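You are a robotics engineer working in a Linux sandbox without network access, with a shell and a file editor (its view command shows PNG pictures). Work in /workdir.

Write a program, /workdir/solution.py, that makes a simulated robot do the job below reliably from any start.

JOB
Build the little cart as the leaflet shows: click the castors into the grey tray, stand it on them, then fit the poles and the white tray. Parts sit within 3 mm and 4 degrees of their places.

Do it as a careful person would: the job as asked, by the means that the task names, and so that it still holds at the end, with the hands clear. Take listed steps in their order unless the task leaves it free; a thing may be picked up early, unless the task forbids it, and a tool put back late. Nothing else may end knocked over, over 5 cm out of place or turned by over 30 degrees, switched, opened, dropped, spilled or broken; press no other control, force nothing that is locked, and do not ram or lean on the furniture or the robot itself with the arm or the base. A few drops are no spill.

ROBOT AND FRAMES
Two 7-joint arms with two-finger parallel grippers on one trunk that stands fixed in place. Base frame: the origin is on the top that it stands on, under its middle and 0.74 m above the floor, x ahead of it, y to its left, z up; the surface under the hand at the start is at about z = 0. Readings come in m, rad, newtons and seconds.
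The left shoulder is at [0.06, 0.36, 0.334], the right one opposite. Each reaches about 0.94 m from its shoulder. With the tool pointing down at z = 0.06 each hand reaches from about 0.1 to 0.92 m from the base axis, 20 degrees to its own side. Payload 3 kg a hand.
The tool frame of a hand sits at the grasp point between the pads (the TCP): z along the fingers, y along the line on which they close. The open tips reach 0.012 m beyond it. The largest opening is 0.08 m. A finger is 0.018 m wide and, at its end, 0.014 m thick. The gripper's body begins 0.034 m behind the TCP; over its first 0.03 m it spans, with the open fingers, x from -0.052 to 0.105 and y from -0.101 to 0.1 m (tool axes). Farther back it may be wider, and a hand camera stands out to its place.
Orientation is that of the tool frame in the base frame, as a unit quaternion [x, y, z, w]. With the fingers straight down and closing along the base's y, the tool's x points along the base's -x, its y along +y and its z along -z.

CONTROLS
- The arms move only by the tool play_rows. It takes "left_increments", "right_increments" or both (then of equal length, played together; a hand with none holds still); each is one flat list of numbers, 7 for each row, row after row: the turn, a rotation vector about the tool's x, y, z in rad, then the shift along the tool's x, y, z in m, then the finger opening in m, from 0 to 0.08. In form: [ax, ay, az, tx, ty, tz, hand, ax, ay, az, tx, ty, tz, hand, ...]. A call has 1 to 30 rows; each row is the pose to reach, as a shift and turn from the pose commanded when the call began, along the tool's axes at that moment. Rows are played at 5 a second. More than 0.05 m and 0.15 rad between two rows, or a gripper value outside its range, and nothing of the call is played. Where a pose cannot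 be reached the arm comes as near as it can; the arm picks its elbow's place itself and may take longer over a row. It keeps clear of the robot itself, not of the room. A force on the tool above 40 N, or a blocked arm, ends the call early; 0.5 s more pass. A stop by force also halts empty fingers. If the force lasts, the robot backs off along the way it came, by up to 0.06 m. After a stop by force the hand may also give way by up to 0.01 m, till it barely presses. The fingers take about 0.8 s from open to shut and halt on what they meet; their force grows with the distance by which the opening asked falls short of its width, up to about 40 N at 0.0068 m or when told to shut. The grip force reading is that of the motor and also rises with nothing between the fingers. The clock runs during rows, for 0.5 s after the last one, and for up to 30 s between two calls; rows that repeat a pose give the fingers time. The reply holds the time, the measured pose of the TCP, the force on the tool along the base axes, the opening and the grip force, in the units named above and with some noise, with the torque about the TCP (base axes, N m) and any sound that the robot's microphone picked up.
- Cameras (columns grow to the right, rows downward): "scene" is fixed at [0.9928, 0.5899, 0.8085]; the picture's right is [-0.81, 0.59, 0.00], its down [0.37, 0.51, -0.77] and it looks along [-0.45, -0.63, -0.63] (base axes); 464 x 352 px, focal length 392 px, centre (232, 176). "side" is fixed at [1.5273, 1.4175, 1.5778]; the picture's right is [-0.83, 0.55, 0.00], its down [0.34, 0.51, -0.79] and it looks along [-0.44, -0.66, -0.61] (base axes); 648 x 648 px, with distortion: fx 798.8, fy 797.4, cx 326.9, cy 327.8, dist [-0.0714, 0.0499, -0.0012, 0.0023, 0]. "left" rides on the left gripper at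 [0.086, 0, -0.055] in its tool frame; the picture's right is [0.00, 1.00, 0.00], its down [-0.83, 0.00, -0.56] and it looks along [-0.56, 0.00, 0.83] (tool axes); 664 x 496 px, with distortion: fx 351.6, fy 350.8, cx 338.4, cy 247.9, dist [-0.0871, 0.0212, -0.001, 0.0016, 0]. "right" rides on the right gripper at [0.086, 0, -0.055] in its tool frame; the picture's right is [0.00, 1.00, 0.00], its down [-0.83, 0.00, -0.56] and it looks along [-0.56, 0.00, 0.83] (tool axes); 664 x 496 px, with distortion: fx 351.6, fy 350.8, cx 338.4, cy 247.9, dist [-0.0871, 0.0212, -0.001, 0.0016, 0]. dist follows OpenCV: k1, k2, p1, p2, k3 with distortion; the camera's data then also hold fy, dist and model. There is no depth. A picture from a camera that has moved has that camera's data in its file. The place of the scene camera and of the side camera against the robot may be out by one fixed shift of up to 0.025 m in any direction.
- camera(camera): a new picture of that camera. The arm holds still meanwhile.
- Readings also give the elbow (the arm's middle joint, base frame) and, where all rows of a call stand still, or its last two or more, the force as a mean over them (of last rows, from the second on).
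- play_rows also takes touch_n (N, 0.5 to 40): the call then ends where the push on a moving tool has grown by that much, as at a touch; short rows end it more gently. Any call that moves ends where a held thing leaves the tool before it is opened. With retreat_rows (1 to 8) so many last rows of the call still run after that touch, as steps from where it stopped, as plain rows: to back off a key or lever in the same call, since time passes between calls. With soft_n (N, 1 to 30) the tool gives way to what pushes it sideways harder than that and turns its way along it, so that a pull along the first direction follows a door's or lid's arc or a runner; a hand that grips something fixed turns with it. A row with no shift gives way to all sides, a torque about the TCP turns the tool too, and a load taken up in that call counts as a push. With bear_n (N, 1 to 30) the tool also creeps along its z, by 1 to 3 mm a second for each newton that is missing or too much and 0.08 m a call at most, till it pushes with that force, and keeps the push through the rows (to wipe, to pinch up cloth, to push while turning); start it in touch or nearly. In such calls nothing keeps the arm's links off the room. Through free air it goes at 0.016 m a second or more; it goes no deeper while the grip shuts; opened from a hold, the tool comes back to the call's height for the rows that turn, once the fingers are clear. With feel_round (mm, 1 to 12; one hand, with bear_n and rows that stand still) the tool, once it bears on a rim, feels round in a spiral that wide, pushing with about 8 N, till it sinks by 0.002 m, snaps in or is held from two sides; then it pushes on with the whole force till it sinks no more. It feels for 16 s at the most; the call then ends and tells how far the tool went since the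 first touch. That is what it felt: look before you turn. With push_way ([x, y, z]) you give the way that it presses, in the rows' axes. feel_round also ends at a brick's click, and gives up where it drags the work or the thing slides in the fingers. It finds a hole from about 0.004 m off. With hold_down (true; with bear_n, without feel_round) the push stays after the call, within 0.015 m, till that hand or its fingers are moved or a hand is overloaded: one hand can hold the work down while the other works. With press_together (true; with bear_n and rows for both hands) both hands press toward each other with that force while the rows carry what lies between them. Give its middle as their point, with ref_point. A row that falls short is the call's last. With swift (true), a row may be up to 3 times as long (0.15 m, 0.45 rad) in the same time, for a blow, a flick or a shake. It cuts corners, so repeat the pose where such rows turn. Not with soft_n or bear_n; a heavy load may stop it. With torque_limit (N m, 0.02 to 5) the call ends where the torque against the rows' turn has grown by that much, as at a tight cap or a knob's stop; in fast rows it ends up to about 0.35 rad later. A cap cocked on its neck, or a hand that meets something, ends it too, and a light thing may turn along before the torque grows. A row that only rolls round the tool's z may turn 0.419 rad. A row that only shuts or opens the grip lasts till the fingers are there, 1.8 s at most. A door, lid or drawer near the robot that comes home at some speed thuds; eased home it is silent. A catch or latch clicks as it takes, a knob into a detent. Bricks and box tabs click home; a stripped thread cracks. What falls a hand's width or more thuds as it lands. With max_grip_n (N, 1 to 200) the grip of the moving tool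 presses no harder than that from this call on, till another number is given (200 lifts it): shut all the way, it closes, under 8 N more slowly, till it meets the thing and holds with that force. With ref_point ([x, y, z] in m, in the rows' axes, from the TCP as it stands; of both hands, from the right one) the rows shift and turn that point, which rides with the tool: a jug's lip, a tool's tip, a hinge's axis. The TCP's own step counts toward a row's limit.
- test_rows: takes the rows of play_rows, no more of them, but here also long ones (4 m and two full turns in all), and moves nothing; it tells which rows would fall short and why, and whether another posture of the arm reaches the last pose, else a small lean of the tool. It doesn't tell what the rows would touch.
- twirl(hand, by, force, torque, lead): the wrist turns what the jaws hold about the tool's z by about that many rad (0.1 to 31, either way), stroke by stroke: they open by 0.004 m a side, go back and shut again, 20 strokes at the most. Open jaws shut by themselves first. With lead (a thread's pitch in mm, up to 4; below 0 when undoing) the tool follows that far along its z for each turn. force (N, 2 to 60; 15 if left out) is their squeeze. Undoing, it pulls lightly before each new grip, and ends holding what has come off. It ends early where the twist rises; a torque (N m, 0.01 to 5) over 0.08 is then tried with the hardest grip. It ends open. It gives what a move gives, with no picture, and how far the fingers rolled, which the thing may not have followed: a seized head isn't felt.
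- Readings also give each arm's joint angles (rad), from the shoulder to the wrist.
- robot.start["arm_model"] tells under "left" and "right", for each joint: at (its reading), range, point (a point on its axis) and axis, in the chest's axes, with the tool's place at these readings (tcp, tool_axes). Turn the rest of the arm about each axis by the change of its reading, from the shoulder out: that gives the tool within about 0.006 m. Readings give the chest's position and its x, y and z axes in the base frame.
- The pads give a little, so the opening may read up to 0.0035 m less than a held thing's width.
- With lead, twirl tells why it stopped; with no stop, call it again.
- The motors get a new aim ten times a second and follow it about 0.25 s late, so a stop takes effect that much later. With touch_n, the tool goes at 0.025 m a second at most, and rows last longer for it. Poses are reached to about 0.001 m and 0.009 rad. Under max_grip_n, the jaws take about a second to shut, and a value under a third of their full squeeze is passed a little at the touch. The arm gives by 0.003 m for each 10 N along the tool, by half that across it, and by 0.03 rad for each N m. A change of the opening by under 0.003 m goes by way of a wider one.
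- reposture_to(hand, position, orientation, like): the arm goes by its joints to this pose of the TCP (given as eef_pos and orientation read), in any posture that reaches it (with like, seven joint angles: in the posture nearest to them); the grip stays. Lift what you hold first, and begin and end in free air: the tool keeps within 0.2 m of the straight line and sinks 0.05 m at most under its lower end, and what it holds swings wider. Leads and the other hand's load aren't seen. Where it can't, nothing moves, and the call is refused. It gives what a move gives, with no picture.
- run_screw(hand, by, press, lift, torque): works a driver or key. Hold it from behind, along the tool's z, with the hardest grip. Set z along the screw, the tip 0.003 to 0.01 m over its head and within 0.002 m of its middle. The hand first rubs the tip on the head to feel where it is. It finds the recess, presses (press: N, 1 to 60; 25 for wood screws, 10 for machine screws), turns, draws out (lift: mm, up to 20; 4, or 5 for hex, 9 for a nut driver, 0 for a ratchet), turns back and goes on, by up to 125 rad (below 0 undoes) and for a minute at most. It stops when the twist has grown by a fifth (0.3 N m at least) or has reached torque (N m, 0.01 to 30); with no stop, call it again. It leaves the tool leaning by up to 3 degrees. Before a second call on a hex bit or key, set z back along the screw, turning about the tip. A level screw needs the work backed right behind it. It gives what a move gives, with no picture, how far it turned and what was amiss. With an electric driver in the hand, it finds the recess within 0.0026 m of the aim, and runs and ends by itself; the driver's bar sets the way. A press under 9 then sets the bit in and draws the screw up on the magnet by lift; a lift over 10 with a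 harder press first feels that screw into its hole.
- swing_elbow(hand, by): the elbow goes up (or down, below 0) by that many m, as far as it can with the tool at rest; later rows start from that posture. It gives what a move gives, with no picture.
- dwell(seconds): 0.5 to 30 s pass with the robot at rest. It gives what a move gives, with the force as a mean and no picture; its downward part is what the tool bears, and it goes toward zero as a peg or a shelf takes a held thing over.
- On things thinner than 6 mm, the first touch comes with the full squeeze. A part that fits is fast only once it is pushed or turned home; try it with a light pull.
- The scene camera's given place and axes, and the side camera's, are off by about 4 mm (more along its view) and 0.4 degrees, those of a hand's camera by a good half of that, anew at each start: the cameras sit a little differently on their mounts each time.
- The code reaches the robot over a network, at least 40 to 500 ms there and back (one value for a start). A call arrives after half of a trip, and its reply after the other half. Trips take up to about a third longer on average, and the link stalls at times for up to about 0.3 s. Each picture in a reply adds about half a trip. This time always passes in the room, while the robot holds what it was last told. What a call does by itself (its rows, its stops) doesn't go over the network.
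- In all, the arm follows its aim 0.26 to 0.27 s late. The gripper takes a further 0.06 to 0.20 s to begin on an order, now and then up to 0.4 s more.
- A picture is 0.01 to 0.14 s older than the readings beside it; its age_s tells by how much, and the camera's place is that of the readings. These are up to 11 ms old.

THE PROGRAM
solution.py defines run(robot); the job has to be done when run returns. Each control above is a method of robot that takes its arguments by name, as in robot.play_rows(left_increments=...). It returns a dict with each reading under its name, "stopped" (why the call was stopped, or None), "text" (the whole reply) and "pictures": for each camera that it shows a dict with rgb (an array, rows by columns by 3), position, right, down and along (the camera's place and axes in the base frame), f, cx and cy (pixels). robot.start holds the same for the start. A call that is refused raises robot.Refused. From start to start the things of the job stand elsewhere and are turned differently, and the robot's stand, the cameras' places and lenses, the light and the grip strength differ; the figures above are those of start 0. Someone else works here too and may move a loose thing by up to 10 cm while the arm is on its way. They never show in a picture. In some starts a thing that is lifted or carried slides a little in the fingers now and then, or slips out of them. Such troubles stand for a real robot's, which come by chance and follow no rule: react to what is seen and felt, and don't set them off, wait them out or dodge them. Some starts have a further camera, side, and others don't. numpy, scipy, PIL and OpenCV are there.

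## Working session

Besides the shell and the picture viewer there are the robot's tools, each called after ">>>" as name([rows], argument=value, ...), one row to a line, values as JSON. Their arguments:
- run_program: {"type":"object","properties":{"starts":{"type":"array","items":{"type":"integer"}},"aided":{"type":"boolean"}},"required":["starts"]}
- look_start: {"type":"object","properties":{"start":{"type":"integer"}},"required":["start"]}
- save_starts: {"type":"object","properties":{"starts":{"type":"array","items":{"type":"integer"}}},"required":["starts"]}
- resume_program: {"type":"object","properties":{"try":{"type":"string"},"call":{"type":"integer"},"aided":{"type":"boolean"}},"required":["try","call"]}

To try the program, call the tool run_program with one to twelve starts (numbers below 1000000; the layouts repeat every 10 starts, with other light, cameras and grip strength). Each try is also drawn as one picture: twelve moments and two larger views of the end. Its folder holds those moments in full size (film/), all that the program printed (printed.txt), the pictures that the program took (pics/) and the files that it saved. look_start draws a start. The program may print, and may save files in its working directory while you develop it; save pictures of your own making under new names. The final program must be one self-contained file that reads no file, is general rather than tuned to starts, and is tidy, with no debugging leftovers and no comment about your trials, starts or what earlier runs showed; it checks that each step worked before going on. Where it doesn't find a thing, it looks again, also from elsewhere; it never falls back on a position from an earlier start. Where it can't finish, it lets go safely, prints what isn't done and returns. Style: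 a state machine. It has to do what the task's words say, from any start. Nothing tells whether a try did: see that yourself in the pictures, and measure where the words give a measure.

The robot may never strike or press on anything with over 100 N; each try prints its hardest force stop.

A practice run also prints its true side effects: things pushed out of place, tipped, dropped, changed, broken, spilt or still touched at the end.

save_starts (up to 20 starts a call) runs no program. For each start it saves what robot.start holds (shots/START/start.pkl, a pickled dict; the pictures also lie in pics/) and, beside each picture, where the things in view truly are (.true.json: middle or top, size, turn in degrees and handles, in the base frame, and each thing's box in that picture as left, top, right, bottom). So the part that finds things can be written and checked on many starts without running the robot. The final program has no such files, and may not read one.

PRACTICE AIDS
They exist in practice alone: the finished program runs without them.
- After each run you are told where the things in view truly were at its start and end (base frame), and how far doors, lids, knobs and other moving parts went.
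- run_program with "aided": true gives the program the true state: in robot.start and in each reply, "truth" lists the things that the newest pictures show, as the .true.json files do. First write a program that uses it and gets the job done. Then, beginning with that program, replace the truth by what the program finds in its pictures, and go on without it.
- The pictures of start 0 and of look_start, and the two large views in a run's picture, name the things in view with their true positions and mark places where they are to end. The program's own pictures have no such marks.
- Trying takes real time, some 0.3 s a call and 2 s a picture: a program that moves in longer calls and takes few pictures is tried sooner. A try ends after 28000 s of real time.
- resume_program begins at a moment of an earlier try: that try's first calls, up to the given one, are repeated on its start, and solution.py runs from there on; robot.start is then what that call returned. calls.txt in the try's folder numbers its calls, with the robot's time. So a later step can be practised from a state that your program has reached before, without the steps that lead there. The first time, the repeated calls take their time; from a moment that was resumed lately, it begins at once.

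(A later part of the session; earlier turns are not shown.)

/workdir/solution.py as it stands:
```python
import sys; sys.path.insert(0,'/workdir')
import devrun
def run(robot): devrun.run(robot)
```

```bash
cd /workdir && cat drops && cat go.sh && cat final.sh && cat build.sh && wc -l src/*.py && ls runs | tail -10
```

```text
{"all":{"until":"fetch_grey_tray"}}
# go.sh [statefile]: freeze the sources and write a dev solution.py
cd /workdir; sh build.sh; python -c "import cart" && cp cart.py cart_run.py
if [ -n "$1" ]; then printf "import sys; sys.path.insert(0,'/workdir')\nimport devrun\ndef run(robot): devrun.resume(robot,'/workdir/runs/$1')\n" > solution.py
else printf "import sys; sys.path.insert(0,'/workdir')\nimport devrun\ndef run(robot): devrun.run(robot)\n" > solution.py; fi
cd /workdir; cat src/*.py | grep -v '# dev$' > final.tmp && python -c "import ast;ast.parse(open('final.tmp').read())" && mv final.tmp solution.py
cd /workdir; cat src/*.py > cart.$$.tmp && mv cart.$$.tmp cart.py
   225 src/a_geometry.py
   211 src/b_models.py
   247 src/c_pictures.py
   365 src/d_search.py
   424 src/e_arms.py
   324 src/f_scene.py
   301 src/g_planning.py
   566 src/h_job.py
  2663 total
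035_start5
035_start9
036_start41
036_start42
037_start41
037_start51
038_start41
038_start43
038_start45
038_start49
```

```bash
cd /workdir && echo '{}' > drops && sh go.sh && cat devrun.py && cat src/h_job.py
```

```text
"""dev entry: runs cart.Job under the Spy, tracing states and fits into trace.txt"""
import sys; sys.path.insert(0,'/workdir')
from devrig import *
import os, importlib.util, shutil, traceback, re
def load_cart():
    shutil.copy('/workdir/cart_run.py','cart_used.py')
    spec=importlib.util.spec_from_file_location('cart','cart_used.py'); m=importlib.util.module_from_spec(spec); sys.modules['cart']=m; spec.loader.exec_module(m); return m
STATES='set_down lay_down survey calibrate_cameras fetch_castor fetch_grey_tray fetch_pole fetch_white_tray hand_over place inspect press_white_tray recover finish seek_pole make_room'.split()
MODELS='GREY_TRAY WHITE_TRAY BOARD CASTOR POLE STRAY ANY_POLE'.split()
class Until(Exception): pass
def relink(cart,job):
    sc=job.scene; sc.grey.model,sc.white.model=cart.GREY_TRAY,cart.WHITE_TRAY
    for t in sc.things+[sc.grey,sc.white,sc.board]:
        for n in MODELS:
            m=getattr(cart,n,None)
            if m and getattr(t.model,'name',None)==n: t.model=m
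def instrument(cart,spy,job):
    t0=time.time(); cart.Job.MOST_SETBACKS=int(open('/workdir/setbacks').read())
    for n in MODELS:
        if hasattr(cart,n): getattr(cart,n).name=n
    def wrap(name):
        f=getattr(cart.Job,name)
        def g(self):
            if name==spy.until: raise Until()
            spy.tag=name; print(f'== {name} call {spy.calls} pic {spy.n} t {spy.rd["t"]:.0f} real {time.time()-t0:.0f} cpu {time.process_time():.0f}',flush=True)
            rig=job.rig; r=rig.robot; rd=rig.reading; rig.robot=None; rig.reading={k:v for k,v in rd.items() if k!='pictures'}
            ov=job.overview; job.overview=ov if name=='calibrate_cameras' else []; pickle.dump((name,job),open(f"state{spy.calls}.pkl","wb")); job.overview=ov; rig.robot=r; rig.reading=rd
            return f(self)
        g.__name__=name; setattr(cart.Job,name,g)
    for n in STATES:
        if hasattr(cart.Job,n): wrap(n)
    cf=cart.Scene.confirm; fit=cart.fit; last=[]
    def fit2(*a,**k):
        r=fit(*a,**k); last.append(round(r[1],2)); return r
    cart.fit=fit2
    def confirm(self,thing,pictures,*a,**k):
        last.clear(); b=thing.frame; r=cf(self,thing,pictures,*a,**k); d,ang=cart.gap_between(b,thing.frame)
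        if spy.tag not in('survey','calibrate_cameras') or thing.kind not in('pole','castor'): print(f'    fit {thing.kind} pic{spy.n-1} {last} moved {d*1000:.1f} {ang:.1f} -> {desc(thing.frame)}')
        return r
    cart.Scene.confirm=confirm
    up=cart.Scene.update
    def update(self,pictures):
        up(self,pictures); print('    things',' '.join(f"{t.kind[:3]}@{getattr(t.carrier,'kind',getattr(t.carrier,'side','-'))[:2]}"+(f'{np.round(t.centre*1000)}' if t.carrier is None else '') for t in self.things))
    cart.Scene.update=update
    import json; drops=json.load(open('/workdir/drops')); rng=np.random.default_rng(int(abs(spy.start['right_eef_pos'][0]*1e4+spy.start['right_wrist_force'][0]*10))+drops.get('seed',0)); arun=cart.Arm.run; dropped=[]
    drops=drops.get(os.path.basename(os.getcwd()).split('start')[-1],drops.get('all',{})); spy.until=drops.get('until')
    def run2(self,poses,**o):
        kind=job.part and job.part.kind
        if self.load and len(poses)>12 and spy.tag in('place','hand_over') and drops.get(kind) and job.part.holder is self and (share:=drops[kind].pop(0)):
            k=min(int(len(poses)*share),len(poses)); n=max(0,k-20); poses=poses+[poses[-1]]*4
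            if n: arun(self,poses[:n],**o)
            w=self.width; call=job.rig.call
            def call2(control,**a):
                for key in a:
                    if 'increments' in key: r=np.array(a[key]).reshape(-1,7); r[k-n:,6]=min(0.08,w+0.016); a[key]=r.ravel().tolist()
                return call(control,**a)
            job.rig.call=call2; self.play(poses[n:k+4]); del job.rig.call
            self.grip(min(0.08,w+0.016))
            if 'tray' in kind: self.move(self.aim@cart.pose(-0.03*cart.Z))
            self.grip(0.0); print('  DROPPED',kind,self.tool[:3,3],self.width)
            raise cart.Trouble('dropped on purpose')
        return arun(self,poses,**o)
    cart.Arm.run=run2
    ins=cart.Job.insert
    def insert(self,seat):
        off=drops.get('offset')
        if off and (d:=off.pop(0)):
            a=rng.uniform(0,6.28); print('  OFFSET',d,a); self.grasp=self.grasp._replace(frame=cart.inverse(cart.seat_frame(seat))@cart.shifted(cart.seat_frame(seat)@self.grasp.frame,np.array([np.cos(a),np.sin(a),0])*d/1000))
        return ins(self,seat)
    cart.Job.insert=insert
def traced(spy,f):
    out=sys.stdout; sys.stdout=open('trace.txt','w',buffering=1)
    try: f()
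    except Until: print('finish: stopped on purpose')
    except Exception: traceback.print_exc(file=sys.stdout); print('CRASH')
    sys.stdout.close(); sys.stdout=out
    lines=open('trace.txt').read().split('\n')
    bad=[l[:90] for l in lines if re.match(r'^[a-z_]+: |The cart|Not done|CRASH|\w+Error',l)]
    print('; '.join(bad[:7]+bad[7:][-2:]), '| t',spy.rd['t'],'calls',spy.calls)
def run(robot):
    cart=load_cart(); spy=Spy(robot,False); job=cart.Job(spy); instrument(cart,spy,job); traced(spy,job.run)
def resume(robot,path,hook=None):
    cart=load_cart(); spy=Spy(robot,False); name,job=pickle.load(open(path,'rb')); job.rig.robot=spy; job.rig.call('dwell',seconds=0.5)
    spy.calls=int(re.findall(r'state(\d+)',path)[0])+1
    relink(cart,job); instrument(cart,spy,job)
    def go():
        n=(hook(cart,job) if hook else None) or name
        job.run(getattr(job,n))
    traced(spy,go)
# --------------------------------------------------------------------------------- job

CASTOR_ON_TREAD = [pose(0.0225 * Z, turn(Y, angle)) for angle in (85, -135)]
CASTOR_ON_FACE = [pose(0.02 * Z, turn(X, angle)) for angle in (90, -90)]
POLE_AT_REST = pose(POLE_RADIUS * Z, turn(Y, -90))
EMPTY = 0.001
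CART_PLACE = np.array([0.48, -0.07])
HANDOVER_PLACES = [(0.52, y, z) for y in (-0.04, 0.05, 0.22) for z in (0.14, 0.18, 0.24, 0.32)]
SURVEY_PLACES = [(0.52, 0.0, 0), (0.44, 0.08, 0), (0.60, -0.05, 0), (0.50, 0.05, 30)]


class Job:
    """The state machine.  Each state does one step and returns the next state."""

    MOST_STEPS = 400
    MOST_SETBACKS = 8

    def __init__(self, robot):
        self.rig, self.scene = Rig(robot), Scene()
        self.left, self.right = self.rig.left, self.rig.right
        self.calibrated = self.cart_placed = self.built = False
        self.overview = []
        self.part = self.grasp = self.seat = None
        self.failed_picks, self.hemmed_in, self.parking = [], [], []
        self.misses = self.snags = self.setbacks = self.parts_fitted = 0

    def run(self):
        state = self.survey
        for _ in range(self.MOST_STEPS):
            try:
                state = state()
            except Trouble as trouble:
                self.setbacks += 1
                print(f"{state.__name__}: {trouble}")
                state = self.recover if self.setbacks <= self.MOST_SETBACKS else None
            if state is None:
                break
        self.finish()

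    # ---- moving and looking

    def rest(self, arm):
        """Take an arm to its own side of the table; tells whether there was a way."""
        target = tool([0.45, 0.47 * arm.sign - 0.04, 0.38], -45 * arm.sign)
        return gap_between(arm.aim, target)[0] < 0.02 or arm.try_travel(target, self.scene.obstacles())

    def use(self, arm):
        """Get the other arm out of the way of this one."""
        if not (self.rest(arm.other) or self.rest(arm) and self.rest(arm.other)):
            raise Trouble(f"the {arm.other.side} arm has no clear way to its side")
        return arm

    def arms_for(self, point):
        """Both arms, the handier one first."""
        return (self.left, self.right) if point[1] > 0.1 else (self.right, self.left)

    def look_from(self, arm, position, yaw, pitch):
        """A picture from this place of the camera, in a list that is empty if there is no way there."""
        there = arm.try_travel(camera_pose(position, yaw, pitch), self.scene.obstacles(), least_room=0.02)
        return [arm.look()] if there else []

    def look_toward(self, arm, point, screens, choices, earlier=()):
        """The same for the first choice of distance, yaw and pitch that gives a new and open view of a point."""
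        probes = point + 0.02 * np.array([Z, Z + X, Z - X, Z + Y, Z - Y])
        probes = probes[[all(solid.distance(probe) > 0.008 for solid in screens) for probe in probes]]
        for distance, yaw, pitch in choices:
            looks = tool((0, 0, 0), yaw, pitch)[:3, :3] @ turn(Y, 8) @ CAMERA_LOOKS
            eye = point - distance * looks
            if hidden(screens, eye, probes).any() or any(angle_between(looks, point - p.eye) < 20 for p in earlier):
                continue
            for picture in self.look_from(arm, eye, yaw, pitch):
                return [picture]
        return []

    def look_at(self, arm, point, distance, count=1):
        """Pictures of what is at a point, from different directions above it; fewer if there are no more open views."""
        screens, pictures = [solid for solid in self.scene.screens() if solid.distance(point) > 0.015], []
        for _ in range(count):
            choices = itertools.product(distance + np.array([0, 0.06, 0.13, 0.2]),
                                        yaw_of(arm.aim) + np.array([0, 60, -60, 120, -120, 180]), (22, 0, 45))
            pictures += self.look_toward(arm, point, screens, choices, pictures)
        return pictures

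    def look_round(self, arm, point, distance):
        """Pictures of a point from above and from four sides."""
        return [picture for yaw in (-60, 30, 120, 210) for picture in self.look_toward(
            arm, point, [], itertools.product((distance, distance + 0.07), (yaw, yaw - 25, yaw + 25), (0, 12)))]

    def side_views(self, arm, point):
        """A low and a higher picture of a point, from the arm's own side of the table and past the other hand."""
        yaws, screens = -arm.sign * np.array([90, 65, 115, 40]), arm.other.placed(HAND_SOLIDS)
        return [picture for pitch in (-35, -10) for picture in self.look_toward(
            arm, point, screens, itertools.product((0.38, 0.31, 0.46), yaws, [pitch]))]

    # ---- taking stock

    def survey(self):
        """Look at the whole table; after each further setback from other places.  A hand with a part keeps still."""
        x, aside, yaw = SURVEY_PLACES[max(self.setbacks - 1, 0) % len(SURVEY_PLACES)]
        busy = self.part.holder if self.part else None
        pictures = []
        for arm, places in ((self.left, (0.05, 0.32)), (self.right, (-0.53, -0.25))):
            if arm is busy:
                continue
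            if not busy and (arm is self.right or self.scene.things):
                self.use(arm)
            own = [picture for y in places for picture in self.look_from(arm, (x, y + aside, 0.48), yaw, 32)]
            if arm.lens.table is None and own:
                arm.lens.learn_colours(own)
            pictures += own
        if busy:
            pictures += self.side_views(busy.other, self.scene.grey.centre * (1, 1, 0))
        if not pictures:
            raise Trouble("neither camera gets over the table")
        self.overview = pictures
        self.scene.update(pictures)
        return self.decide if self.calibrated else self.calibrate_cameras

    def calibrate_cameras(self):
        grey = self.scene.grey
        for arm in (self.right, self.left):
            self.use(arm)
            pictures = []
            for offset, yaw, pitch in (((0, 0, 0.34), 0, 25), ((-0.11, 0, 0.28), 0, 0), ((0, 0.07, 0.35), 90, 15),
                                       ((0.1, 0, 0.28), 160, 0), ((0, 0, 0.34), 160, 25)):
                position = grey.centre + np.array(offset) * (1, arm.sign, 1)
                pictures += self.look_from(arm, position, -arm.sign * yaw, pitch)
            if len(pictures) < 3:
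                raise Trouble(f"the {arm.side} camera gets too few views of the grey tray")
            before = arm.lens.correction
            frame, share = calibrate(arm.lens, pictures, grey.model, grey.frame)
            print("calibrated", share)  # dev
            if share < 0.75:
                arm.lens.correction = before
                raise Trouble("the views of the grey tray disagree")
            grey.put(frame, None)
        self.calibrated = True
        self.scene.update(self.overview)
        return self.decide

    def decide(self):
        """Go on with the part in hand, or with the first step of the leaflet that is not done."""
        scene, grey = self.scene, self.scene.grey
        if len(scene.on(grey)) > self.parts_fitted:
            self.parts_fitted, self.setbacks = len(scene.on(grey)), 0
        if self.part:
            return self.hand_over if self.part in scene.trays and self.grasp.rough and not self.parking else self.place
        if len(scene.on(grey, "castor")) < 4:
            return self.fetch_castor
        self.cart_placed |= scene.cart_stands and np.linalg.norm(grey.centre[:2] - CART_PLACE) < 0.08
        if not (scene.cart_stands and self.cart_placed):
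            return self.fetch_grey_tray
        if not scene.poles_fitted:
            return self.fetch_pole if scene.count("pole") >= 4 else self.seek_pole
        return self.inspect if scene.white.carrier is grey else self.fetch_white_tray

    # ---- where a part may go

    def planner(self, arm, part):
        """A planner with the part's seats in the cart, and with those from which it can be taken anew."""
        scene, grey, board = self.scene, self.scene.grey, self.scene.board
        if self.parking:
            tiers = [self.parking]
        elif part.kind == "castor":
            rests = CASTOR_ON_FACE if abs(part.frame[2, 1]) > 0.7 else CASTOR_ON_TREAD
            stances = [frame for rest in rests for frame in spun(rest, 45)]
            tiers = [[Seat(grey, frame, 0.012, 10.0, 4 * (grey.frame @ frame)[:2, 3].sum())
                      for frame in scene.free_seats(grey, CART_CASTOR_SEATS)],
                     [Seat(board, frame @ pose(SHOULDER, turn(Z, yaw)) @ pose(-SHOULDER), 0.011, 5.0)
                      for frame in scene.free_seats(board, BOARD_CASTOR_SEATS) for yaw in range(0, 360, 30)],
                     [Seat(None, frame) for frame in scene.belly_seats(part, stances)]
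                     + self.table_seats(part, stances, part.centre)]
        elif part.kind == "pole":
            tiers = [self.pole_seats(grey, CART_POLE_SEATS, SOCKET_DEPTH),
                     self.pole_seats(board, BOARD_POLE_SEATS, 0.03),
                     self.table_seats(part, spun(POLE_AT_REST, 45), part.centre)]
        elif part is grey:
            tiers = [self.table_seats(part, spun(pose(CART_HEIGHT * Z, turn(Z, 90)), 180), CART_PLACE),
                     self.air_seats(arm)]
        else:
            tiers = [[Seat(grey, frame, WHITE_SOCKET_DEPTH, 5.0) for frame in spun(pose(TOP_ABOVE_CART * Z), 180)],
< truncated lines 271-365 >
...ys and part.frame[2, 2] < 0
            arm = self.use(((self.left, self.right) if belly_up else self.arms_for(part.centre))[rank])
            planner = self.planner(arm, part)
            plan = planner.choose(part.frame)
            if plan:
                print("plan", arm.side, part.kind, part.centre, "tilts", round(tilt(part.frame @ plan.grasp.frame)), round(tilt(seat_frame(plan.seat) @ plan.grasp.frame)), plan.grasp[1:], seat_frame(plan.seat)[:3, 3])  # dev
                self.seat, self.misses, self.snags = plan.seat, 0, 0
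                self.failed_picks.append(part.frame @ plan.grasp.frame)
                shifts = planner.way_out(part.frame, plan.grasp)
                if self.take(arm, part, plan.grasp):
                    self.failed_picks = []
                    for way in shifts:
                        arm.shift(way, 0.008)
                    self.check_grip()
                elif len(self.failed_picks) % 3 == 0:
                    raise Trouble(f"the way to the {part.kind} is not clear")
                return True
        return False

    def take(self, arm, part, grasp):
        """Come up to a part, making sure on the way that it is still there, and close on it.

        Tells whether the way to it was still clear after these closer looks.
        """
        scene, pictures = self.scene, []
        arm.opening = grasp.opening
        for distance in (0.14, LIFT):
            target = part.frame @ grasp.frame
            then = [target] if distance == LIFT else []
            if arm.try_travel(withdrawn(target, distance), scene.obstacles(), then, 0.1 * distance):
                pictures.append(arm.look())
                self.check_place(part, pictures)
        target = part.frame @ grasp.frame
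        if not arm.try_travel(withdrawn(target, LIFT), scene.obstacles(), [target]):
            return False
        blocked = arm.feel(target, 4) and gap_between(arm.tool, target)[0] > 0.004
        frame = part.frame
        if blocked or not max(0.7 * grasp.width - 0.002, EMPTY) < arm.grip(0.0) < grasp.width + 0.005:
            arm.grip(grasp.opening)
            arm.move(withdrawn(arm.aim, LIFT), 0.01)
            raise Trouble(f"the fingers did not {'get round' if blocked else 'close on'} the {part.kind}")
        part.put(frame, arm)
        part.local[1, 3] = inverse(grasp.frame)[1, 3]
        self.part, self.grasp = part, grasp._replace(width=arm.width)
        self.note_hold()
        return True

    def check_place(self, part, pictures):
        """See that a part is where it should be: on the table, or in the other hand with its shaded side showing."""
        if part.holder:
            self.check_hold(pictures, 0.35)
        elif pictures[-1].inside(pictures[-1].project(part.centre), 30):
            sigmas = FLAT if part in self.scene.trays else NEAR
            if not self.scene.confirm(part, pictures[-1:], sigmas):
                raise Trouble(f"the {part.kind} is not where it was")
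            self.scene.confirm(part, pictures, sigmas)

    def note_hold(self):
        arm = self.part.holder
        arm.load = [solid.moved(inverse(arm.tool)) for solid in self.scene.whole(self.part)]
        self.grasp = self.grasp._replace(frame=inverse(self.part.local))

    def holds(self):
        return self.part.holder.width > max(0.6 * self.grasp.width, EMPTY)

    def check_grip(self):
        if not self.holds():
            raise Trouble(f"the {self.part.kind} has slipped out of the fingers")

    def check_hold(self, pictures, least_share=0.58):
        """See how the part lies in the fingers now: it may have slid out a little, or else sideways, or turned.

        The pictures of the two hands are brought to agree on it.
        """
        self.check_grip()
        part, hand = self.part, self.part.holder.tool
        views = [picture.of_the_load() for picture in pictures]
        screens = self.scene.screens() + self.scene.riding(part)
        outward = [pose(z * Z) for z in (0, 0.007, 0.014, 0.021)]
        otherwise = [slide @ change for slide in outward for change in
                     [pose(x * X) for x in (-0.016, -0.008, 0.008, 0.016)]
                     + [pose(rotation=turn(axis, angle)) for axis in (Y, Z) for angle in (-18, 18)]]
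        fits = []
        for changes, enough in ((outward[:1], 0.8), (outward[1:], 0.74), (otherwise, least_share)):
            guesses = [hand @ change @ part.local for change in changes]
            fits += [fit_in_hand(part.model, guess, views, 0.004, screens, hand) for guess in guesses]
            best = max(fits, key=lambda found: found[1] - np.dot(gap_between(found[0], part.frame), (1.5, 1 / 300)))[0]
            frame, share, offsets = fit_in_hand(part.model, best, views, 0.002, screens, hand)
            print("    hold", len(fits), round(share, 2), np.round((inverse(hand) @ frame - part.local)[:3, 3] * 1000, 1), round(gap_between(frame, part.frame)[1], 1), np.round(offsets[-1] * 1000, 1))  # dev
            if share > enough:
                for picture, offset in zip(pictures, offsets):
                    picture.given = shifted(picture.given, offset)
                part.put(frame, part.holder)
                self.note_hold()
                return
        raise Trouble(f"it does not show how the {part.kind} lies in the fingers")

    # ---- placing

    def choose_seat(self):
        """The seat that was planned for the part in hand, or another if that one no longer does."""
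        arm, planner = self.part.holder, self.planner(self.part.holder, self.part)
        if not (np.isfinite(planner.strain(self.grasp, seat_frame(self.seat)))
                and planner.carry(arm.aim, arm.joints, self.grasp, self.seat)):
            plan = planner.choose(held=self.grasp)
            if plan is None:
                raise Trouble(f"there is no way to put the {self.part.kind} anywhere")
            self.seat = plan.seat
            print("new seat", seat_frame(self.seat)[:3, 3])  # dev
        return self.seat

    def hand_over(self):
        """Turn a tray on edge by its rib, and take it from its open side with the other hand."""
        tray, giver = self.part, self.use(self.part.holder)
        giver.travel(hover(self.choose_seat(), self.grasp), self.scene.obstacles())
        self.check_grip()
        plan = self.planner(giver, tray).successor().choose(tray.frame, tiers=1)
        if not (plan and self.take(giver.other, tray, plan.grasp)):
            raise Trouble(f"the {giver.other.side} hand has no way to the {tray.kind}")
        self.seat, giver.load = plan.seat, []
        giver.grip(0.04)
        giver.move(giver.aim @ pose(-0.08 * Z), 0.02)
        return self.decide

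    def place(self):
        """Bring the part in hand over its seat, look, and lower it until it is home.

        The other hand's camera is called in for a tray, for a hand that leans far, and after a miss.
        """
        scene, part, arm = self.scene, self.part, self.use(self.part.holder)
        self.check_grip()
        seat = self.choose_seat()
        goal = seat_frame(seat) @ self.grasp.frame
        arm.travel(hover(seat, self.grasp), scene.obstacles(), [goal])
        self.check_grip()
        if seat.carrier is None:
            self.cart_placed |= part is scene.grey and not self.parking
            return self.lay_down
        pictures = [] if part is scene.white else [arm.look()]
        if part is scene.white or self.misses or tilt(arm.aim) > 40:
            pictures += self.side_views(arm.other, seat_frame(seat)[:3, 3] - 0.04 * Z)
        self.misses += 1
        self.check_hold(pictures)
        if not scene.confirm(seat.carrier, pictures):
            raise Trouble(f"the {seat.carrier.kind} is not where it was")
        distance, angle = gap_between(goal, seat_frame(seat) @ self.grasp.frame)
        if distance < 0.012 and angle < 8 and self.insert(seat):
            return self.decide
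        if self.misses % 3 == 0:
            self.snags += 1
            raise Trouble(f"the {part.kind} does not go home")
        return self.place

    def insert(self, seat):
        """Lower the part into its seat, feeling round if it lands on a rim.  Lets go and tells so if it is home."""
        part, arm = self.part, self.part.holder
        goal = seat_frame(seat) @ self.grasp.frame
        arm.move(hover(seat, self.grasp), 0.01)
        arm.feel(shifted(goal, (seat.depth + 0.005) * Z), 3)
        print("  miss", np.round((arm.tool - goal)[:3, 3] * 1000, 1))  # dev
        arm.heard_click = False
        arm.feel(shifted(goal, -0.003 * Z), seat.force, 0.002)
        print("  high", round((arm.tool - goal)[2, 3] * 1000, 1), arm.heard_click, arm.read("wrist_force"))  # dev
        on_rim = not arm.heard_click and 0.004 < (arm.tool - goal)[2, 3] < seat.depth + 0.004
        if on_rim and part is not self.scene.white:
            arm.feel_round(seat.force)
            print("  felt", np.round((arm.tool - goal)[:3, 3] * 1000, 1), arm.heard_click, self.rig.reading["text"][:300])  # dev
        self.check_grip()
        must_click = part.kind == "castor" and seat.carrier is self.scene.grey
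        home = arm.heard_click if must_click else (arm.tool - goal)[2, 3] < 0.004
        if home:
            self.let_go(seat_frame(seat), seat.carrier)
        else:
            arm.move(hover(seat, self.grasp), 0.008)
        return home

    def lay_down(self):
        """Lower the part in hand until something bears it, let go, and look how it lies."""
        part, arm = self.part, self.part.holder
        height = min(solid.bounds[0, 2] for solid in self.scene.whole(part))
        arm.feel(shifted(arm.aim, -(height + 0.012) * Z), 6 if part in self.scene.trays else 3, 0.003)
        print("  laid", part.centre, part.frame[:3, 2])  # dev
        on_seat = gap_between(part.frame, seat_frame(self.seat))[0] < 0.03
        self.let_go(seat_frame(self.seat) if on_seat else part.frame, None)
        return self.decide if part.kind == "castor" and not self.snags and self.identify(part) else self.survey

    def let_go(self, frame, carrier):
        """Open the hand that has the part, which is then at this pose, and draw it back."""
        arm = self.part.holder
        self.part.put(frame, carrier)
        self.part, arm.load = None, []
        arm.grip(self.grasp.opening)
        arm.move(withdrawn(arm.aim, LIFT), 0.02)

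    # ---- ending

    def inspect(self):
        """See that the white tray is down on all four poles."""
        scene, white = self.scene, self.scene.white
        pictures = self.side_views(self.use(self.arms_for(white.centre)[0]), white.centre - 0.04 * Z)
        if not (scene.confirm(scene.grey, pictures) and scene.confirm(white, pictures, TILTED)):
            raise Trouble("the cart is not where it was")
        print("  gaps", self.gaps() * 1000, white.local[:3, 3])  # dev
        self.built = self.gaps().max() < 0.0025
        return None if self.built else self.press_white_tray

    def gaps(self):
        """How far the white tray stands above its place at each corner."""
        return apply(self.scene.white.local, POSTS)[:, 2] - TOP_ABOVE_CART

    def press_white_tray(self):
        """Press on the corner that stands highest.  If that has not helped, the tray is fitted anew."""
        scene, white = self.scene, self.scene.white
        self.misses += 1
        if self.misses % 4 == 0:
            white.put(white.frame, None)
            return self.decide
        corner = apply(white.frame, POSTS)[self.gaps().argmax()]
        arm = self.use(self.arms_for(corner)[0])
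        arm.grip(0.0)
        arm.travel(tool(corner + 0.03 * Z, yaw_of(arm.aim)), scene.obstacles())
        arm.feel(shifted(arm.aim, -0.045 * Z), 15)
        arm.shift(0.04 * Z)
        return self.inspect

    def recover(self):
        """Give up a part that has left the fingers, put down one that keeps giving trouble, and take stock anew."""
        scene, part = self.scene, self.part
        if part and part.holder.grip(0.0) < EMPTY:
            part.holder.load, part.holder.opening, self.part = [], self.grasp.opening, None
            part.put(part.frame, None)
            scene.things.remove(part)
        scene.unknown, scene.disturbed = [], self.calibrated
        self.snags += 1
        if self.part:
            return self.set_down if self.snags > 1 or not self.holds() else self.survey
        only_castors_loose = scene.count("pole") == 4 and all(tray in scene.things for tray in scene.trays)
        height = 0.09 if only_castors_loose else 0.25
        for arm in (self.left, self.right):
            arm.rise(height + 0.1, scene.obstacles())
        scene.unknown = [anything_below(height)]
        return self.survey

    def set_down(self):
        """Put the part in hand where it can be taken anew: a pole in the board, or else on the open table."""
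        scene, part, arm = self.scene, self.part, self.part.holder
        self.rest(arm.other)
        stances = [frame @ part.local for frame in spun(tool((0, 0, 0), yaw_of(arm.aim)), 45)]
        skin = apply(inverse(part.frame), skin_of(scene.whole(part), 0.01))
        seats = self.table_seats(part, [pose(-(skin @ s[2, :3]).min() * Z, s[:3, :3]) for s in stances], part.centre)
        if part.kind == "pole":
            seats = self.pole_seats(scene.board, BOARD_POLE_SEATS, 0.03) + seats
        planner, tried = self.planner(arm, part), []
        for seat in seats:
            place = seat_frame(seat)
            if tuple(place[:3, 3].round(2)) in tried or np.isinf(planner.strain(self.grasp, place)):
                continue
            if arm.try_travel(hover(seat, self.grasp), scene.obstacles(), [place @ self.grasp.frame]):
                self.seat = seat
                if seat.carrier is None:
                    break
                if self.insert(seat):
                    return self.survey
                tried.append(tuple(place[:3, 3].round(2)))
        return self.lay_down

    def finish(self):
        """Leave the hands empty and clear of the work, and tell how far the job has got."""
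        scene = self.scene
        scene.unknown = []
        for step in (self.set_down, self.lay_down, lambda: self.let_go(self.part.frame, None)):
            if self.part:
                self.attempt(step)
        self.attempt(lambda: self.rest(self.use(self.right)))
        steps = {"clicking in the castors": len(scene.on(scene.grey, "castor")) == 4,
                 "standing the grey tray on its castors": scene.cart_stands,
                 "fitting the poles": scene.poles_fitted,
                 "fitting the white tray": self.built}
        undone = ", ".join(step for step, done in steps.items() if not done)
        print("The cart is built." if self.built else f"Not done: {undone}.")

    @staticmethod
    def attempt(step):
        try:
            step()
        except Trouble as trouble:
            print(f"finish: {trouble}")


def run(robot):
    Job(robot).run()
```

>>> run_program(starts=[52,53,55,56])

```text
start 52: the program ran to its end; ended at 520 s after 224 calls; force stops 0; side effects: none; picture: runs/039_start52/film.png
truly, at the start (base frame, m): grey cart tray middle [0.483, -0.058, 0.021], turned 84.0 degrees; cart pole middle [0.465, -0.443, 0.099], turned 0.0 degrees; cart pole middle [0.465, -0.363, 0.099], turned 0.0 degrees; cart pole middle [0.395, -0.443, 0.099], turned 0.0 degrees; cart pole middle [0.395, -0.363, 0.099], turned 0.0 degrees; white cart tray middle [0.567, 0.244, 0.021], turned 4.0 degrees; castor middle [0.615, -0.443, 0.043], turned 90.0 degrees; castor middle [0.615, -0.363, 0.043], turned 90.0 degrees; castor middle [0.535, -0.443, 0.043], turned 90.0 degrees; castor middle [0.535, -0.363, 0.043], turned 90.0 degrees; cart parts board middle [0.51, -0.403, 0.02], turned 90.0 degrees
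truly, at the end (base frame, m): grey cart tray middle [0.478, -0.071, 0.068], turned 90.0 degrees; cart pole middle [0.401, 0.053, 0.155], turned 0.0 degrees; cart pole middle [0.4, -0.193, 0.155], turned 0.0 degrees; cart pole middle [0.557, 0.052, 0.155], turned 0.0 degrees; cart pole middle [0.556, -0.194, 0.155], turned -1.0 degrees; white cart tray middle [0.479, -0.071, 0.245], turned -90.0 degrees; castor middle [0.41, -0.193, 0.029], turned 90.0 degrees; castor middle [0.566, -0.194, 0.029], turned 89.0 degrees; castor middle [0.411, 0.053, 0.029], turned 90.0 degrees; castor middle [0.567, 0.052, 0.029], turned 90.0 degrees; cart parts board middle [0.51, -0.403, 0.02], turned 90.0 degrees
The cart is built. | t 519.4 calls 224

start 53: the program ran to its end; ended at 628 s after 295 calls; force stops 0; side effects: none; picture: runs/039_start53/film.png
truly, at the start (base frame, m): grey cart tray middle [0.489, -0.087, 0.021], turned 90.0 degrees; cart pole middle [0.465, -0.443, 0.099], turned 0.0 degrees; cart pole middle [0.465, -0.363, 0.099], turned 0.0 degrees; cart pole middle [0.395, -0.443, 0.099], turned 0.0 degrees; cart pole middle [0.395, -0.363, 0.099], turned 0.0 degrees; white cart tray middle [0.531, 0.264, 0.021], turned 124.0 degrees; castor middle [0.615, -0.443, 0.043], turned 90.0 degrees; castor middle [0.328, -0.358, 0.016], turned -99.0 degrees; castor middle [0.535, -0.443, 0.043], turned 90.0 degrees; castor middle [0.547, -0.617, 0.021], turned -146.0 degrees; cart parts board middle [0.51, -0.403, 0.02], turned 90.0 degrees; cart leaflet middle [0.161, -0.069, 0.133], turned 89.0 degrees
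truly, at the end (base frame, m): grey cart tray middle [0.479, -0.089, 0.068], turned -90.0 degrees; cart pole middle [0.402, 0.035, 0.155], turned 0.0 degrees; cart pole middle [0.4, -0.211, 0.155], turned 0.0 degrees; cart pole middle [0.558, 0.033, 0.155], turned -1.0 degrees; cart pole middle [0.556, -0.213, 0.155], turned -1.0 degrees; white cart tray middle [0.48, -0.089, 0.245], turned 90.0 degrees; castor middle [0.392, 0.035, 0.029], turned -90.0 degrees; castor middle [0.39, -0.211, 0.029], turned -91.0 degrees; castor middle [0.548, 0.033, 0.029], turned -90.0 degrees; castor middle [0.546, -0.213, 0.029], turned -90.0 degrees; cart parts board middle [0.507, -0.403, 0.02], turned 90.0 degrees
left_eef_pos: [0.535, -0.2285, 0.2005]; left_orientation: [0.512, 0.804, -0.162, 0.254]; left_wrist_force: [0.0, -0.5, -0.6]; left_torque: [0.01, 0.01, -0.01]; left_grip_width: 0.08; left_finger_force: 0.0; The cart is built. | t 627.8 calls 295

start 55: the program ran to its end; ended at 691 s after 266 calls; force stops 0; side effects: none; picture: runs/039_start55/film.png
truly, at the start (base frame, m): grey cart tray middle [0.459, -0.08, 0.021], turned 90.0 degrees; cart pole middle [0.465, -0.443, 0.099], turned 0.0 degrees; cart pole middle [0.465, -0.363, 0.099], turned 0.0 degrees; cart pole middle [0.395, -0.443, 0.099], turned 0.0 degrees; cart pole middle [0.395, -0.363, 0.099], turned 0.0 degrees; white cart tray middle [0.569, 0.298, 0.021], turned -114.0 degrees; castor middle [0.615, -0.443, 0.043], turned 90.0 degrees; castor middle [0.694, -0.425, 0.021], turned 179.0 degrees; castor middle [0.445, -0.504, 0.022], turned -2.0 degrees; castor middle [0.535, -0.363, 0.043], turned 90.0 degrees; cart parts board middle [0.51, -0.403, 0.02],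 turned 90.0 degrees
truly, at the end (base frame, m): grey cart tray middle [0.479, -0.07, 0.068], turned -90.0 degrees; cart pole middle [0.401, 0.053, 0.155], turned 0.0 degrees; cart pole middle [0.402, -0.193, 0.155], turned 1.0 degrees; cart pole middle [0.557, 0.053, 0.155], turned 0.0 degrees; cart pole middle [0.558, -0.193, 0.155], turned 0.0 degrees; white cart tray middle [0.479, -0.07, 0.245], turned -90.0 degrees; castor middle [0.391, 0.053, 0.029], turned -90.0 degrees; castor middle [0.392, -0.193, 0.029], turned -90.0 degrees; castor middle [0.548, -0.193, 0.029], turned -90.0 degrees; castor middle [0.547, 0.053, 0.029], turned -89.0 degrees; cart parts board middle [0.51, -0.403, 0.02], turned 90.0 degrees
left_eef_pos: [0.4495, 0.4281, 0.3787]; left_orientation: [0.383, 0.924, 0.002, -0.002]; left_wrist_force: [-0.1, 0.1, -0.6]; left_torque: [-0.01, -0.05, 0.02]; left_grip_width: 0.0799; left_finger_force: 0.1; The cart is built. | t 691.2 calls 266

start 56: the program ran to its end; ended at 571 s after 276 calls; force stops 0; side effects: none; picture: runs/039_start56/film.png
truly, at the start (base frame, m): grey cart tray middle [0.5, -0.093, 0.021], turned 90.0 degrees; cart pole middle [0.465, -0.443, 0.099], turned 0.0 degrees; cart pole middle [0.465, -0.363, 0.099], turned 0.0 degrees; cart pole middle [0.395, -0.443, 0.099], turned 0.0 degrees; cart pole middle [0.395, -0.363, 0.099], turned 0.0 degrees; white cart tray middle [0.446, 0.237, 0.021], turned 9.0 degrees; castor middle [0.615, -0.443, 0.043], turned 90.0 degrees; castor middle [0.615, -0.363, 0.043], turned 90.0 degrees; castor middle [0.365, -0.616, 0.021], turned 133.0 degrees; castor middle [0.535, -0.363, 0.043], turned 90.0 degrees; cart parts board middle [0.51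, -0.403, 0.02], turned 90.0 degrees; cart leaflet middle [0.17, -0.046, 0.133], turned 90.0 degrees
truly, at the end (base frame, m): grey cart tray middle [0.481, -0.07, 0.068], turned -90.0 degrees; cart pole middle [0.403, -0.193, 0.155], turned 0.0 degrees; cart pole middle [0.403, 0.053, 0.155], turned 0.0 degrees; cart pole middle [0.559, -0.193, 0.155], turned 0.0 degrees; cart pole middle [0.559, 0.053, 0.155], turned 0.0 degrees; white cart tray middle [0.481, -0.07, 0.245], turned -90.0 degrees; castor middle [0.549, 0.053, 0.029], turned -90.0 degrees; castor middle [0.393, 0.053, 0.029], turned -90.0 degrees; castor middle [0.549, -0.193, 0.029], turned -90.0 degrees; castor middle [0.393, -0.193, 0.029], turned -91.0 degrees; cart parts board middle [0.51, -0.403, 0.02], turned 90.0 degrees
The cart is built. | t 571.4 calls 276
```

```bash
cd /workdir && for s in 52 53 55 56; do echo "--- $s"; grep -E "hold|felt|miss|gaps|new seat|^[a-z_]+: " runs/039_start$s/trace.txt | cut -c1-110 | awk '{printf "%s | ", $0} END {print ""}' | sed 's/  */ /g'; done
```

```text
--- 52
 hold 1 0.85 [-1.1 -0.1 0.6] 0.9 [0. 0. 0.] | miss [-0.9 0.5 18.2] | hold 1 0.91 [0.5 0.3 0.1] 0.4 [0. 0. 0.] | miss [-0. -0.8 17.1] | hold 1 0.88 [-0.9 -0. 0.3] 0.5 [0. 0. 0.] | miss [-0.1 0.5 16.7] | hold 1 0.91 [-0.4 0.1 0. ] 0.4 [0. 0. 0.] | miss [ 1.6 0.1 18.1] | hold 1 0.62 [-0.3 -1.8 -0.4] 0.8 [0. 0. 0.] | hold 4 0.62 [-0.3 -1.8 -0.4] 0.8 [0. 0. 0.] | hold 36 0.62 [-0.3 -1.8 -0.4] 0.8 [0. 0. 0.] | hold 1 0.61 [0.4 0.3 0.4] 0.5 [0. 0. 0.] | hold 4 0.61 [0.4 0.3 0.4] 0.5 [0. 0. 0.] | hold 36 0.59 [ 0.8 -0.3 0.9] 0.5 [0. 0. 0.] | hold 1 0.96 [-0.9 0.2 -0.5] 0.7 [0. 0. 0.] | miss [-0.1 0. 28.7] | hold 1 0.92 [-2.5 0.1 0.5] 1.0 [0. 0. 0.] | miss [ 0.5 0.6 29.4] | hold 1 0.96 [-1.2 -0.3 0.3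] 1.6 [0. 0. 0.] | miss [-0. -0.5 28.9] | hold 1 0.94 [-0.7 0.2 -0.4] 0.8 [0. 0. 0.] | miss [ 0.7 -0.4 29.4] | hold 1 0.86 [ 0.3 -0.4 -0.7] 0.6 [0. 0. 0.] | miss [-0.6 0.4 24.7] | gaps [ 0.154 -0.2117 -0.2122 0.1535] [-0.0003 -0.0003 0.177 ] | 
--- 53
 hold 1 0.88 [-1.6 0.1 0.2] 1.3 [0. 0. 0.] | miss [ 0.8 -0.3 17.1] | hold 1 0.89 [-0.6 0.1 0. ] 0.6 [0. 0. 0.] | miss [-0.9 -0.5 16. ] | hold 1 0.86 [-0.8 0. -0.6] 0.2 [0. 0. 0.] | miss [-1.1 0.3 17.2] | hold 1 0.79 [1. 0.4 1.3] 1.2 [-1.6 -0.7 2.1] | hold 4 0.8 [1. 0.4 1.2] 1.1 [-1.6 -0.7 2.1] | miss [ 0.5 -0.4 15.8] | felt [-4.7 -0.3 1. ] False t: 316.9 | left_eef_pos: [0.535, -0.2285, 0.2005] | left_orientation: [0.512, 0.804, -0.162, 0.254] | left_wrist_force: [0.0, -0.5, -0.6] | left_torque: [0.01, 0.01, -0.01] | left_grip_width: 0.08 | left_finger_force: 0.0 | hold 1 0.9 [-0.4 0. -0.4] 0.9 [0. 0. 0.] | miss [ 0.3 0.4 17.9] | hold 1 0.61 [ 0. -1.5 0.8] 0.8 [0. 0. 0.] | hold 4 0.63 [ 1.7 -1. 1.3] 0.6 [0. 0. 0.] | hold 36 0.63 [ 1.7 -1. 1.3] 0.6 [0. 0. 0.] | hold 1 0.66 [-1.1 -0.1 -0.6] 0.5 [0. 0. 0.] | hold 4 0.66 [-1.1 -0.1 -0.6] 0.5 [0. 0. 0.] | hold 36 0.66 [-1.1 -0.1 -0.5] 0.5 [0. 0. 0.] | hold 1 0.96 [-0.5 -0.4 -1.1] 0.5 [0. 0. 0.] | miss [-0.7 1.1 29.1] | hold 1 0.91 [-0.2 -0.2 -0.7] 1.2 [0. 0. 0.] | miss [ 0.3 -0.1 29.4] | hold 1 0.99 [-2.9 -0.1 -0.7] 0.1 [0. 0. 0.] | miss [-0.4 0.4 28. ] | hold 1 0.94 [ 0.1 -0. -0.5] 1.8 [0. 0. 0.] | miss [-1. 0.3 27.8] | hold 1 0.82 [-0.5 -0.8 -0.7] 0.6 [0. 0. 0.] | miss [-0.4 0.4 24.3] | gaps [-0.0381 -0.3112 -0.4473 -0.1742] [-0.0001 0.0001 0.1768] | 
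--- 55
 hold 1 0.84 [-0.7 -0.1 1.2] 2.3 [0. 0. 0.] | miss [-1.6 -0.5 17.3] | felt [-0.6 1.6 0.1] True t: 127.1 | left_eef_pos: [0.4495, 0.4281, 0.3787] | left_orientation: [0.383, 0.924, 0.002, -0.002] | left_wrist_force: [-0.1, 0.1, -0.6] | left_torque: [-0.01, -0.05, 0.02] | left_grip_width: 0.0799 | left_finger_force: 0.1 | hold 1 0.89 [-1.1 -0.1 0.3] 0.8 [0. 0. 0.] | miss [-1.3 -0.5 16.5] | hold 1 0.77 [-1. -0.7 1.1] 2.1 [-0.8 -0.5 1.9] | hold 4 0.76 [-1. -0.7 1.1] 2.0 [-0.8 -0.5 1.9] | miss [-0.3 2. 16.6] | hold 1 0.81 [1. 0.1 0.5] 0.9 [-0.8 -0.5 1.7] | miss [ 0.1 0.4 15.1] | hold 1 0.89 [-0.3 -0.1 0.6] 1.1 [0. 0. 0.] | miss [-1.2 0. 16.4] | hold 1 0.6 [-0.9 -1.2 -0.2] 0.2 [0. 0. 0.] | hold 4 0.6 [-0.9 -1.2 -0.2] 0.2 [0. 0. 0.] | hold 36 0.6 [-0.9 -1.2 -0.2] 0.2 [0. 0. 0.] | hold 1 0.63 [ 0.7 -0.1 0.3] 0.2 [0. 0. 0.] | hold 4 0.63 [ 0.7 -0.1 0.3] 0.2 [0. 0. 0.] | hold 36 0.63 [ 0.7 -0.1 0.3] 0.2 [0. 0. 0.] | hold 1 0.59 [2.8 0. 1.7] 2.4 [0. 0. 0.] | hold 4 0.86 [-0.8 0.3 22.1] 0.1 [0. 0. 0.] | hold 1 0.8 [ 0.3 0. -0.3] 0.0 [ 0.2 -0.2 0.6] | hold 4 0.8 [ 0.3 0. -0.3] 0.0 [ 0.2 -0.2 0.6] | miss [-1.1 -1.1 28.7] | hold 1 0.86 [-0.9 0.1 -0.2] 1.0 [0. 0. 0.] | miss [ 0.6 0.5 27.6] | hold 1 0.93 [-2.3 0.4 0.1] 0.9 [0. 0. 0.] | miss [-0.5 -0.4 28.4] | hold 1 0.91 [-1.6 -0. -0. ] 1.1 [0. 0. 0.] | miss [-1.1 0.3 29. ] | hold 1 0.79 [-0.6 -0.3 -0.6] 0.6 [0. 0. 0.] | hold 4 0.79 [-0.6 -0.3 -0.6] 0.6 [0. 0. 0.] | miss [-0.1 -0. 25.2] | gaps [ 0.1062 -0.3185 -0.1639 0.2608] [-0.0004 0.0001 0.177 ] | 
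--- 56
 hold 1 0.84 [-0.7 0.2 -0.1] 1.3 [0. 0. 0.] | miss [-0.7 0.4 16.5] | hold 1 0.91 [-0.4 -0. 0.7] 0.4 [0. 0. 0.] | miss [ 1.1 -0.3 16.8] | hold 1 0.88 [-1.2 0.1 0.2] 1.3 [0. 0. 0.] | miss [ 0.4 -0.7 17.1] | hold 1 0.71 [ 0.6 0. -0.1] 0.3 [ 1.2 -1. 1.6] | hold 4 0.71 [ 0.6 0. -0.1] 0.3 [ 1.2 -1. 1.6] | hold 36 0.71 [ 0.6 0. -0.1] 0.3 [ 1.2 -1. 1.6] | miss [ 0.1 0.8 17.3] | hold 1 0.59 [-0.4 -1.4 0.6] 0.7 [0. 0. 0.] | hold 4 0.59 [-0.4 -1.4 0.6] 0.7 [0. 0. 0.] | hold 36 0.59 [-0.4 -1.4 0.6] 0.7 [0. 0. 0.] | hold 1 0.57 [ 0.6 -0.3 0.7] 0.1 [0. 0. 0.] | hold 4 0.57 [ 0.6 -0.3 0.7] 0.1 [0. 0. 0.] | hold 36 0.57 [ 0.6 -0.3 0.6] 0.1 [0. 0. 0.] | hold 1 0.91 [-1.6 0.4 -0.5] 0.8 [0. 0. 0.] | miss [ 0.7 1. 28.6] | hold 1 0.89 [-0.6 -0.1 -0.9] 0.5 [0. 0. 0.] | miss [-0.1 -0.3 28.1] | hold 1 0.96 [-1. 0.4 -0. ] 1.2 [0. 0. 0.] | miss [-0.9 0.7 28.7] | hold 1 0.97 [-0. 0.1 -0.7] 1.9 [0. 0. 0.] | miss [ 1.5 -0.7 27.9] | hold 1 0.81 [-0.4 -0.2 -0.1] 0.6 [0. 0. 0.] | miss [ 0.9 -0.1 24.7] | gaps [-0.5421 -0.6635 -0.2995 -0.1782] [ 0.0001 -0.0007 0.1766] | 
```

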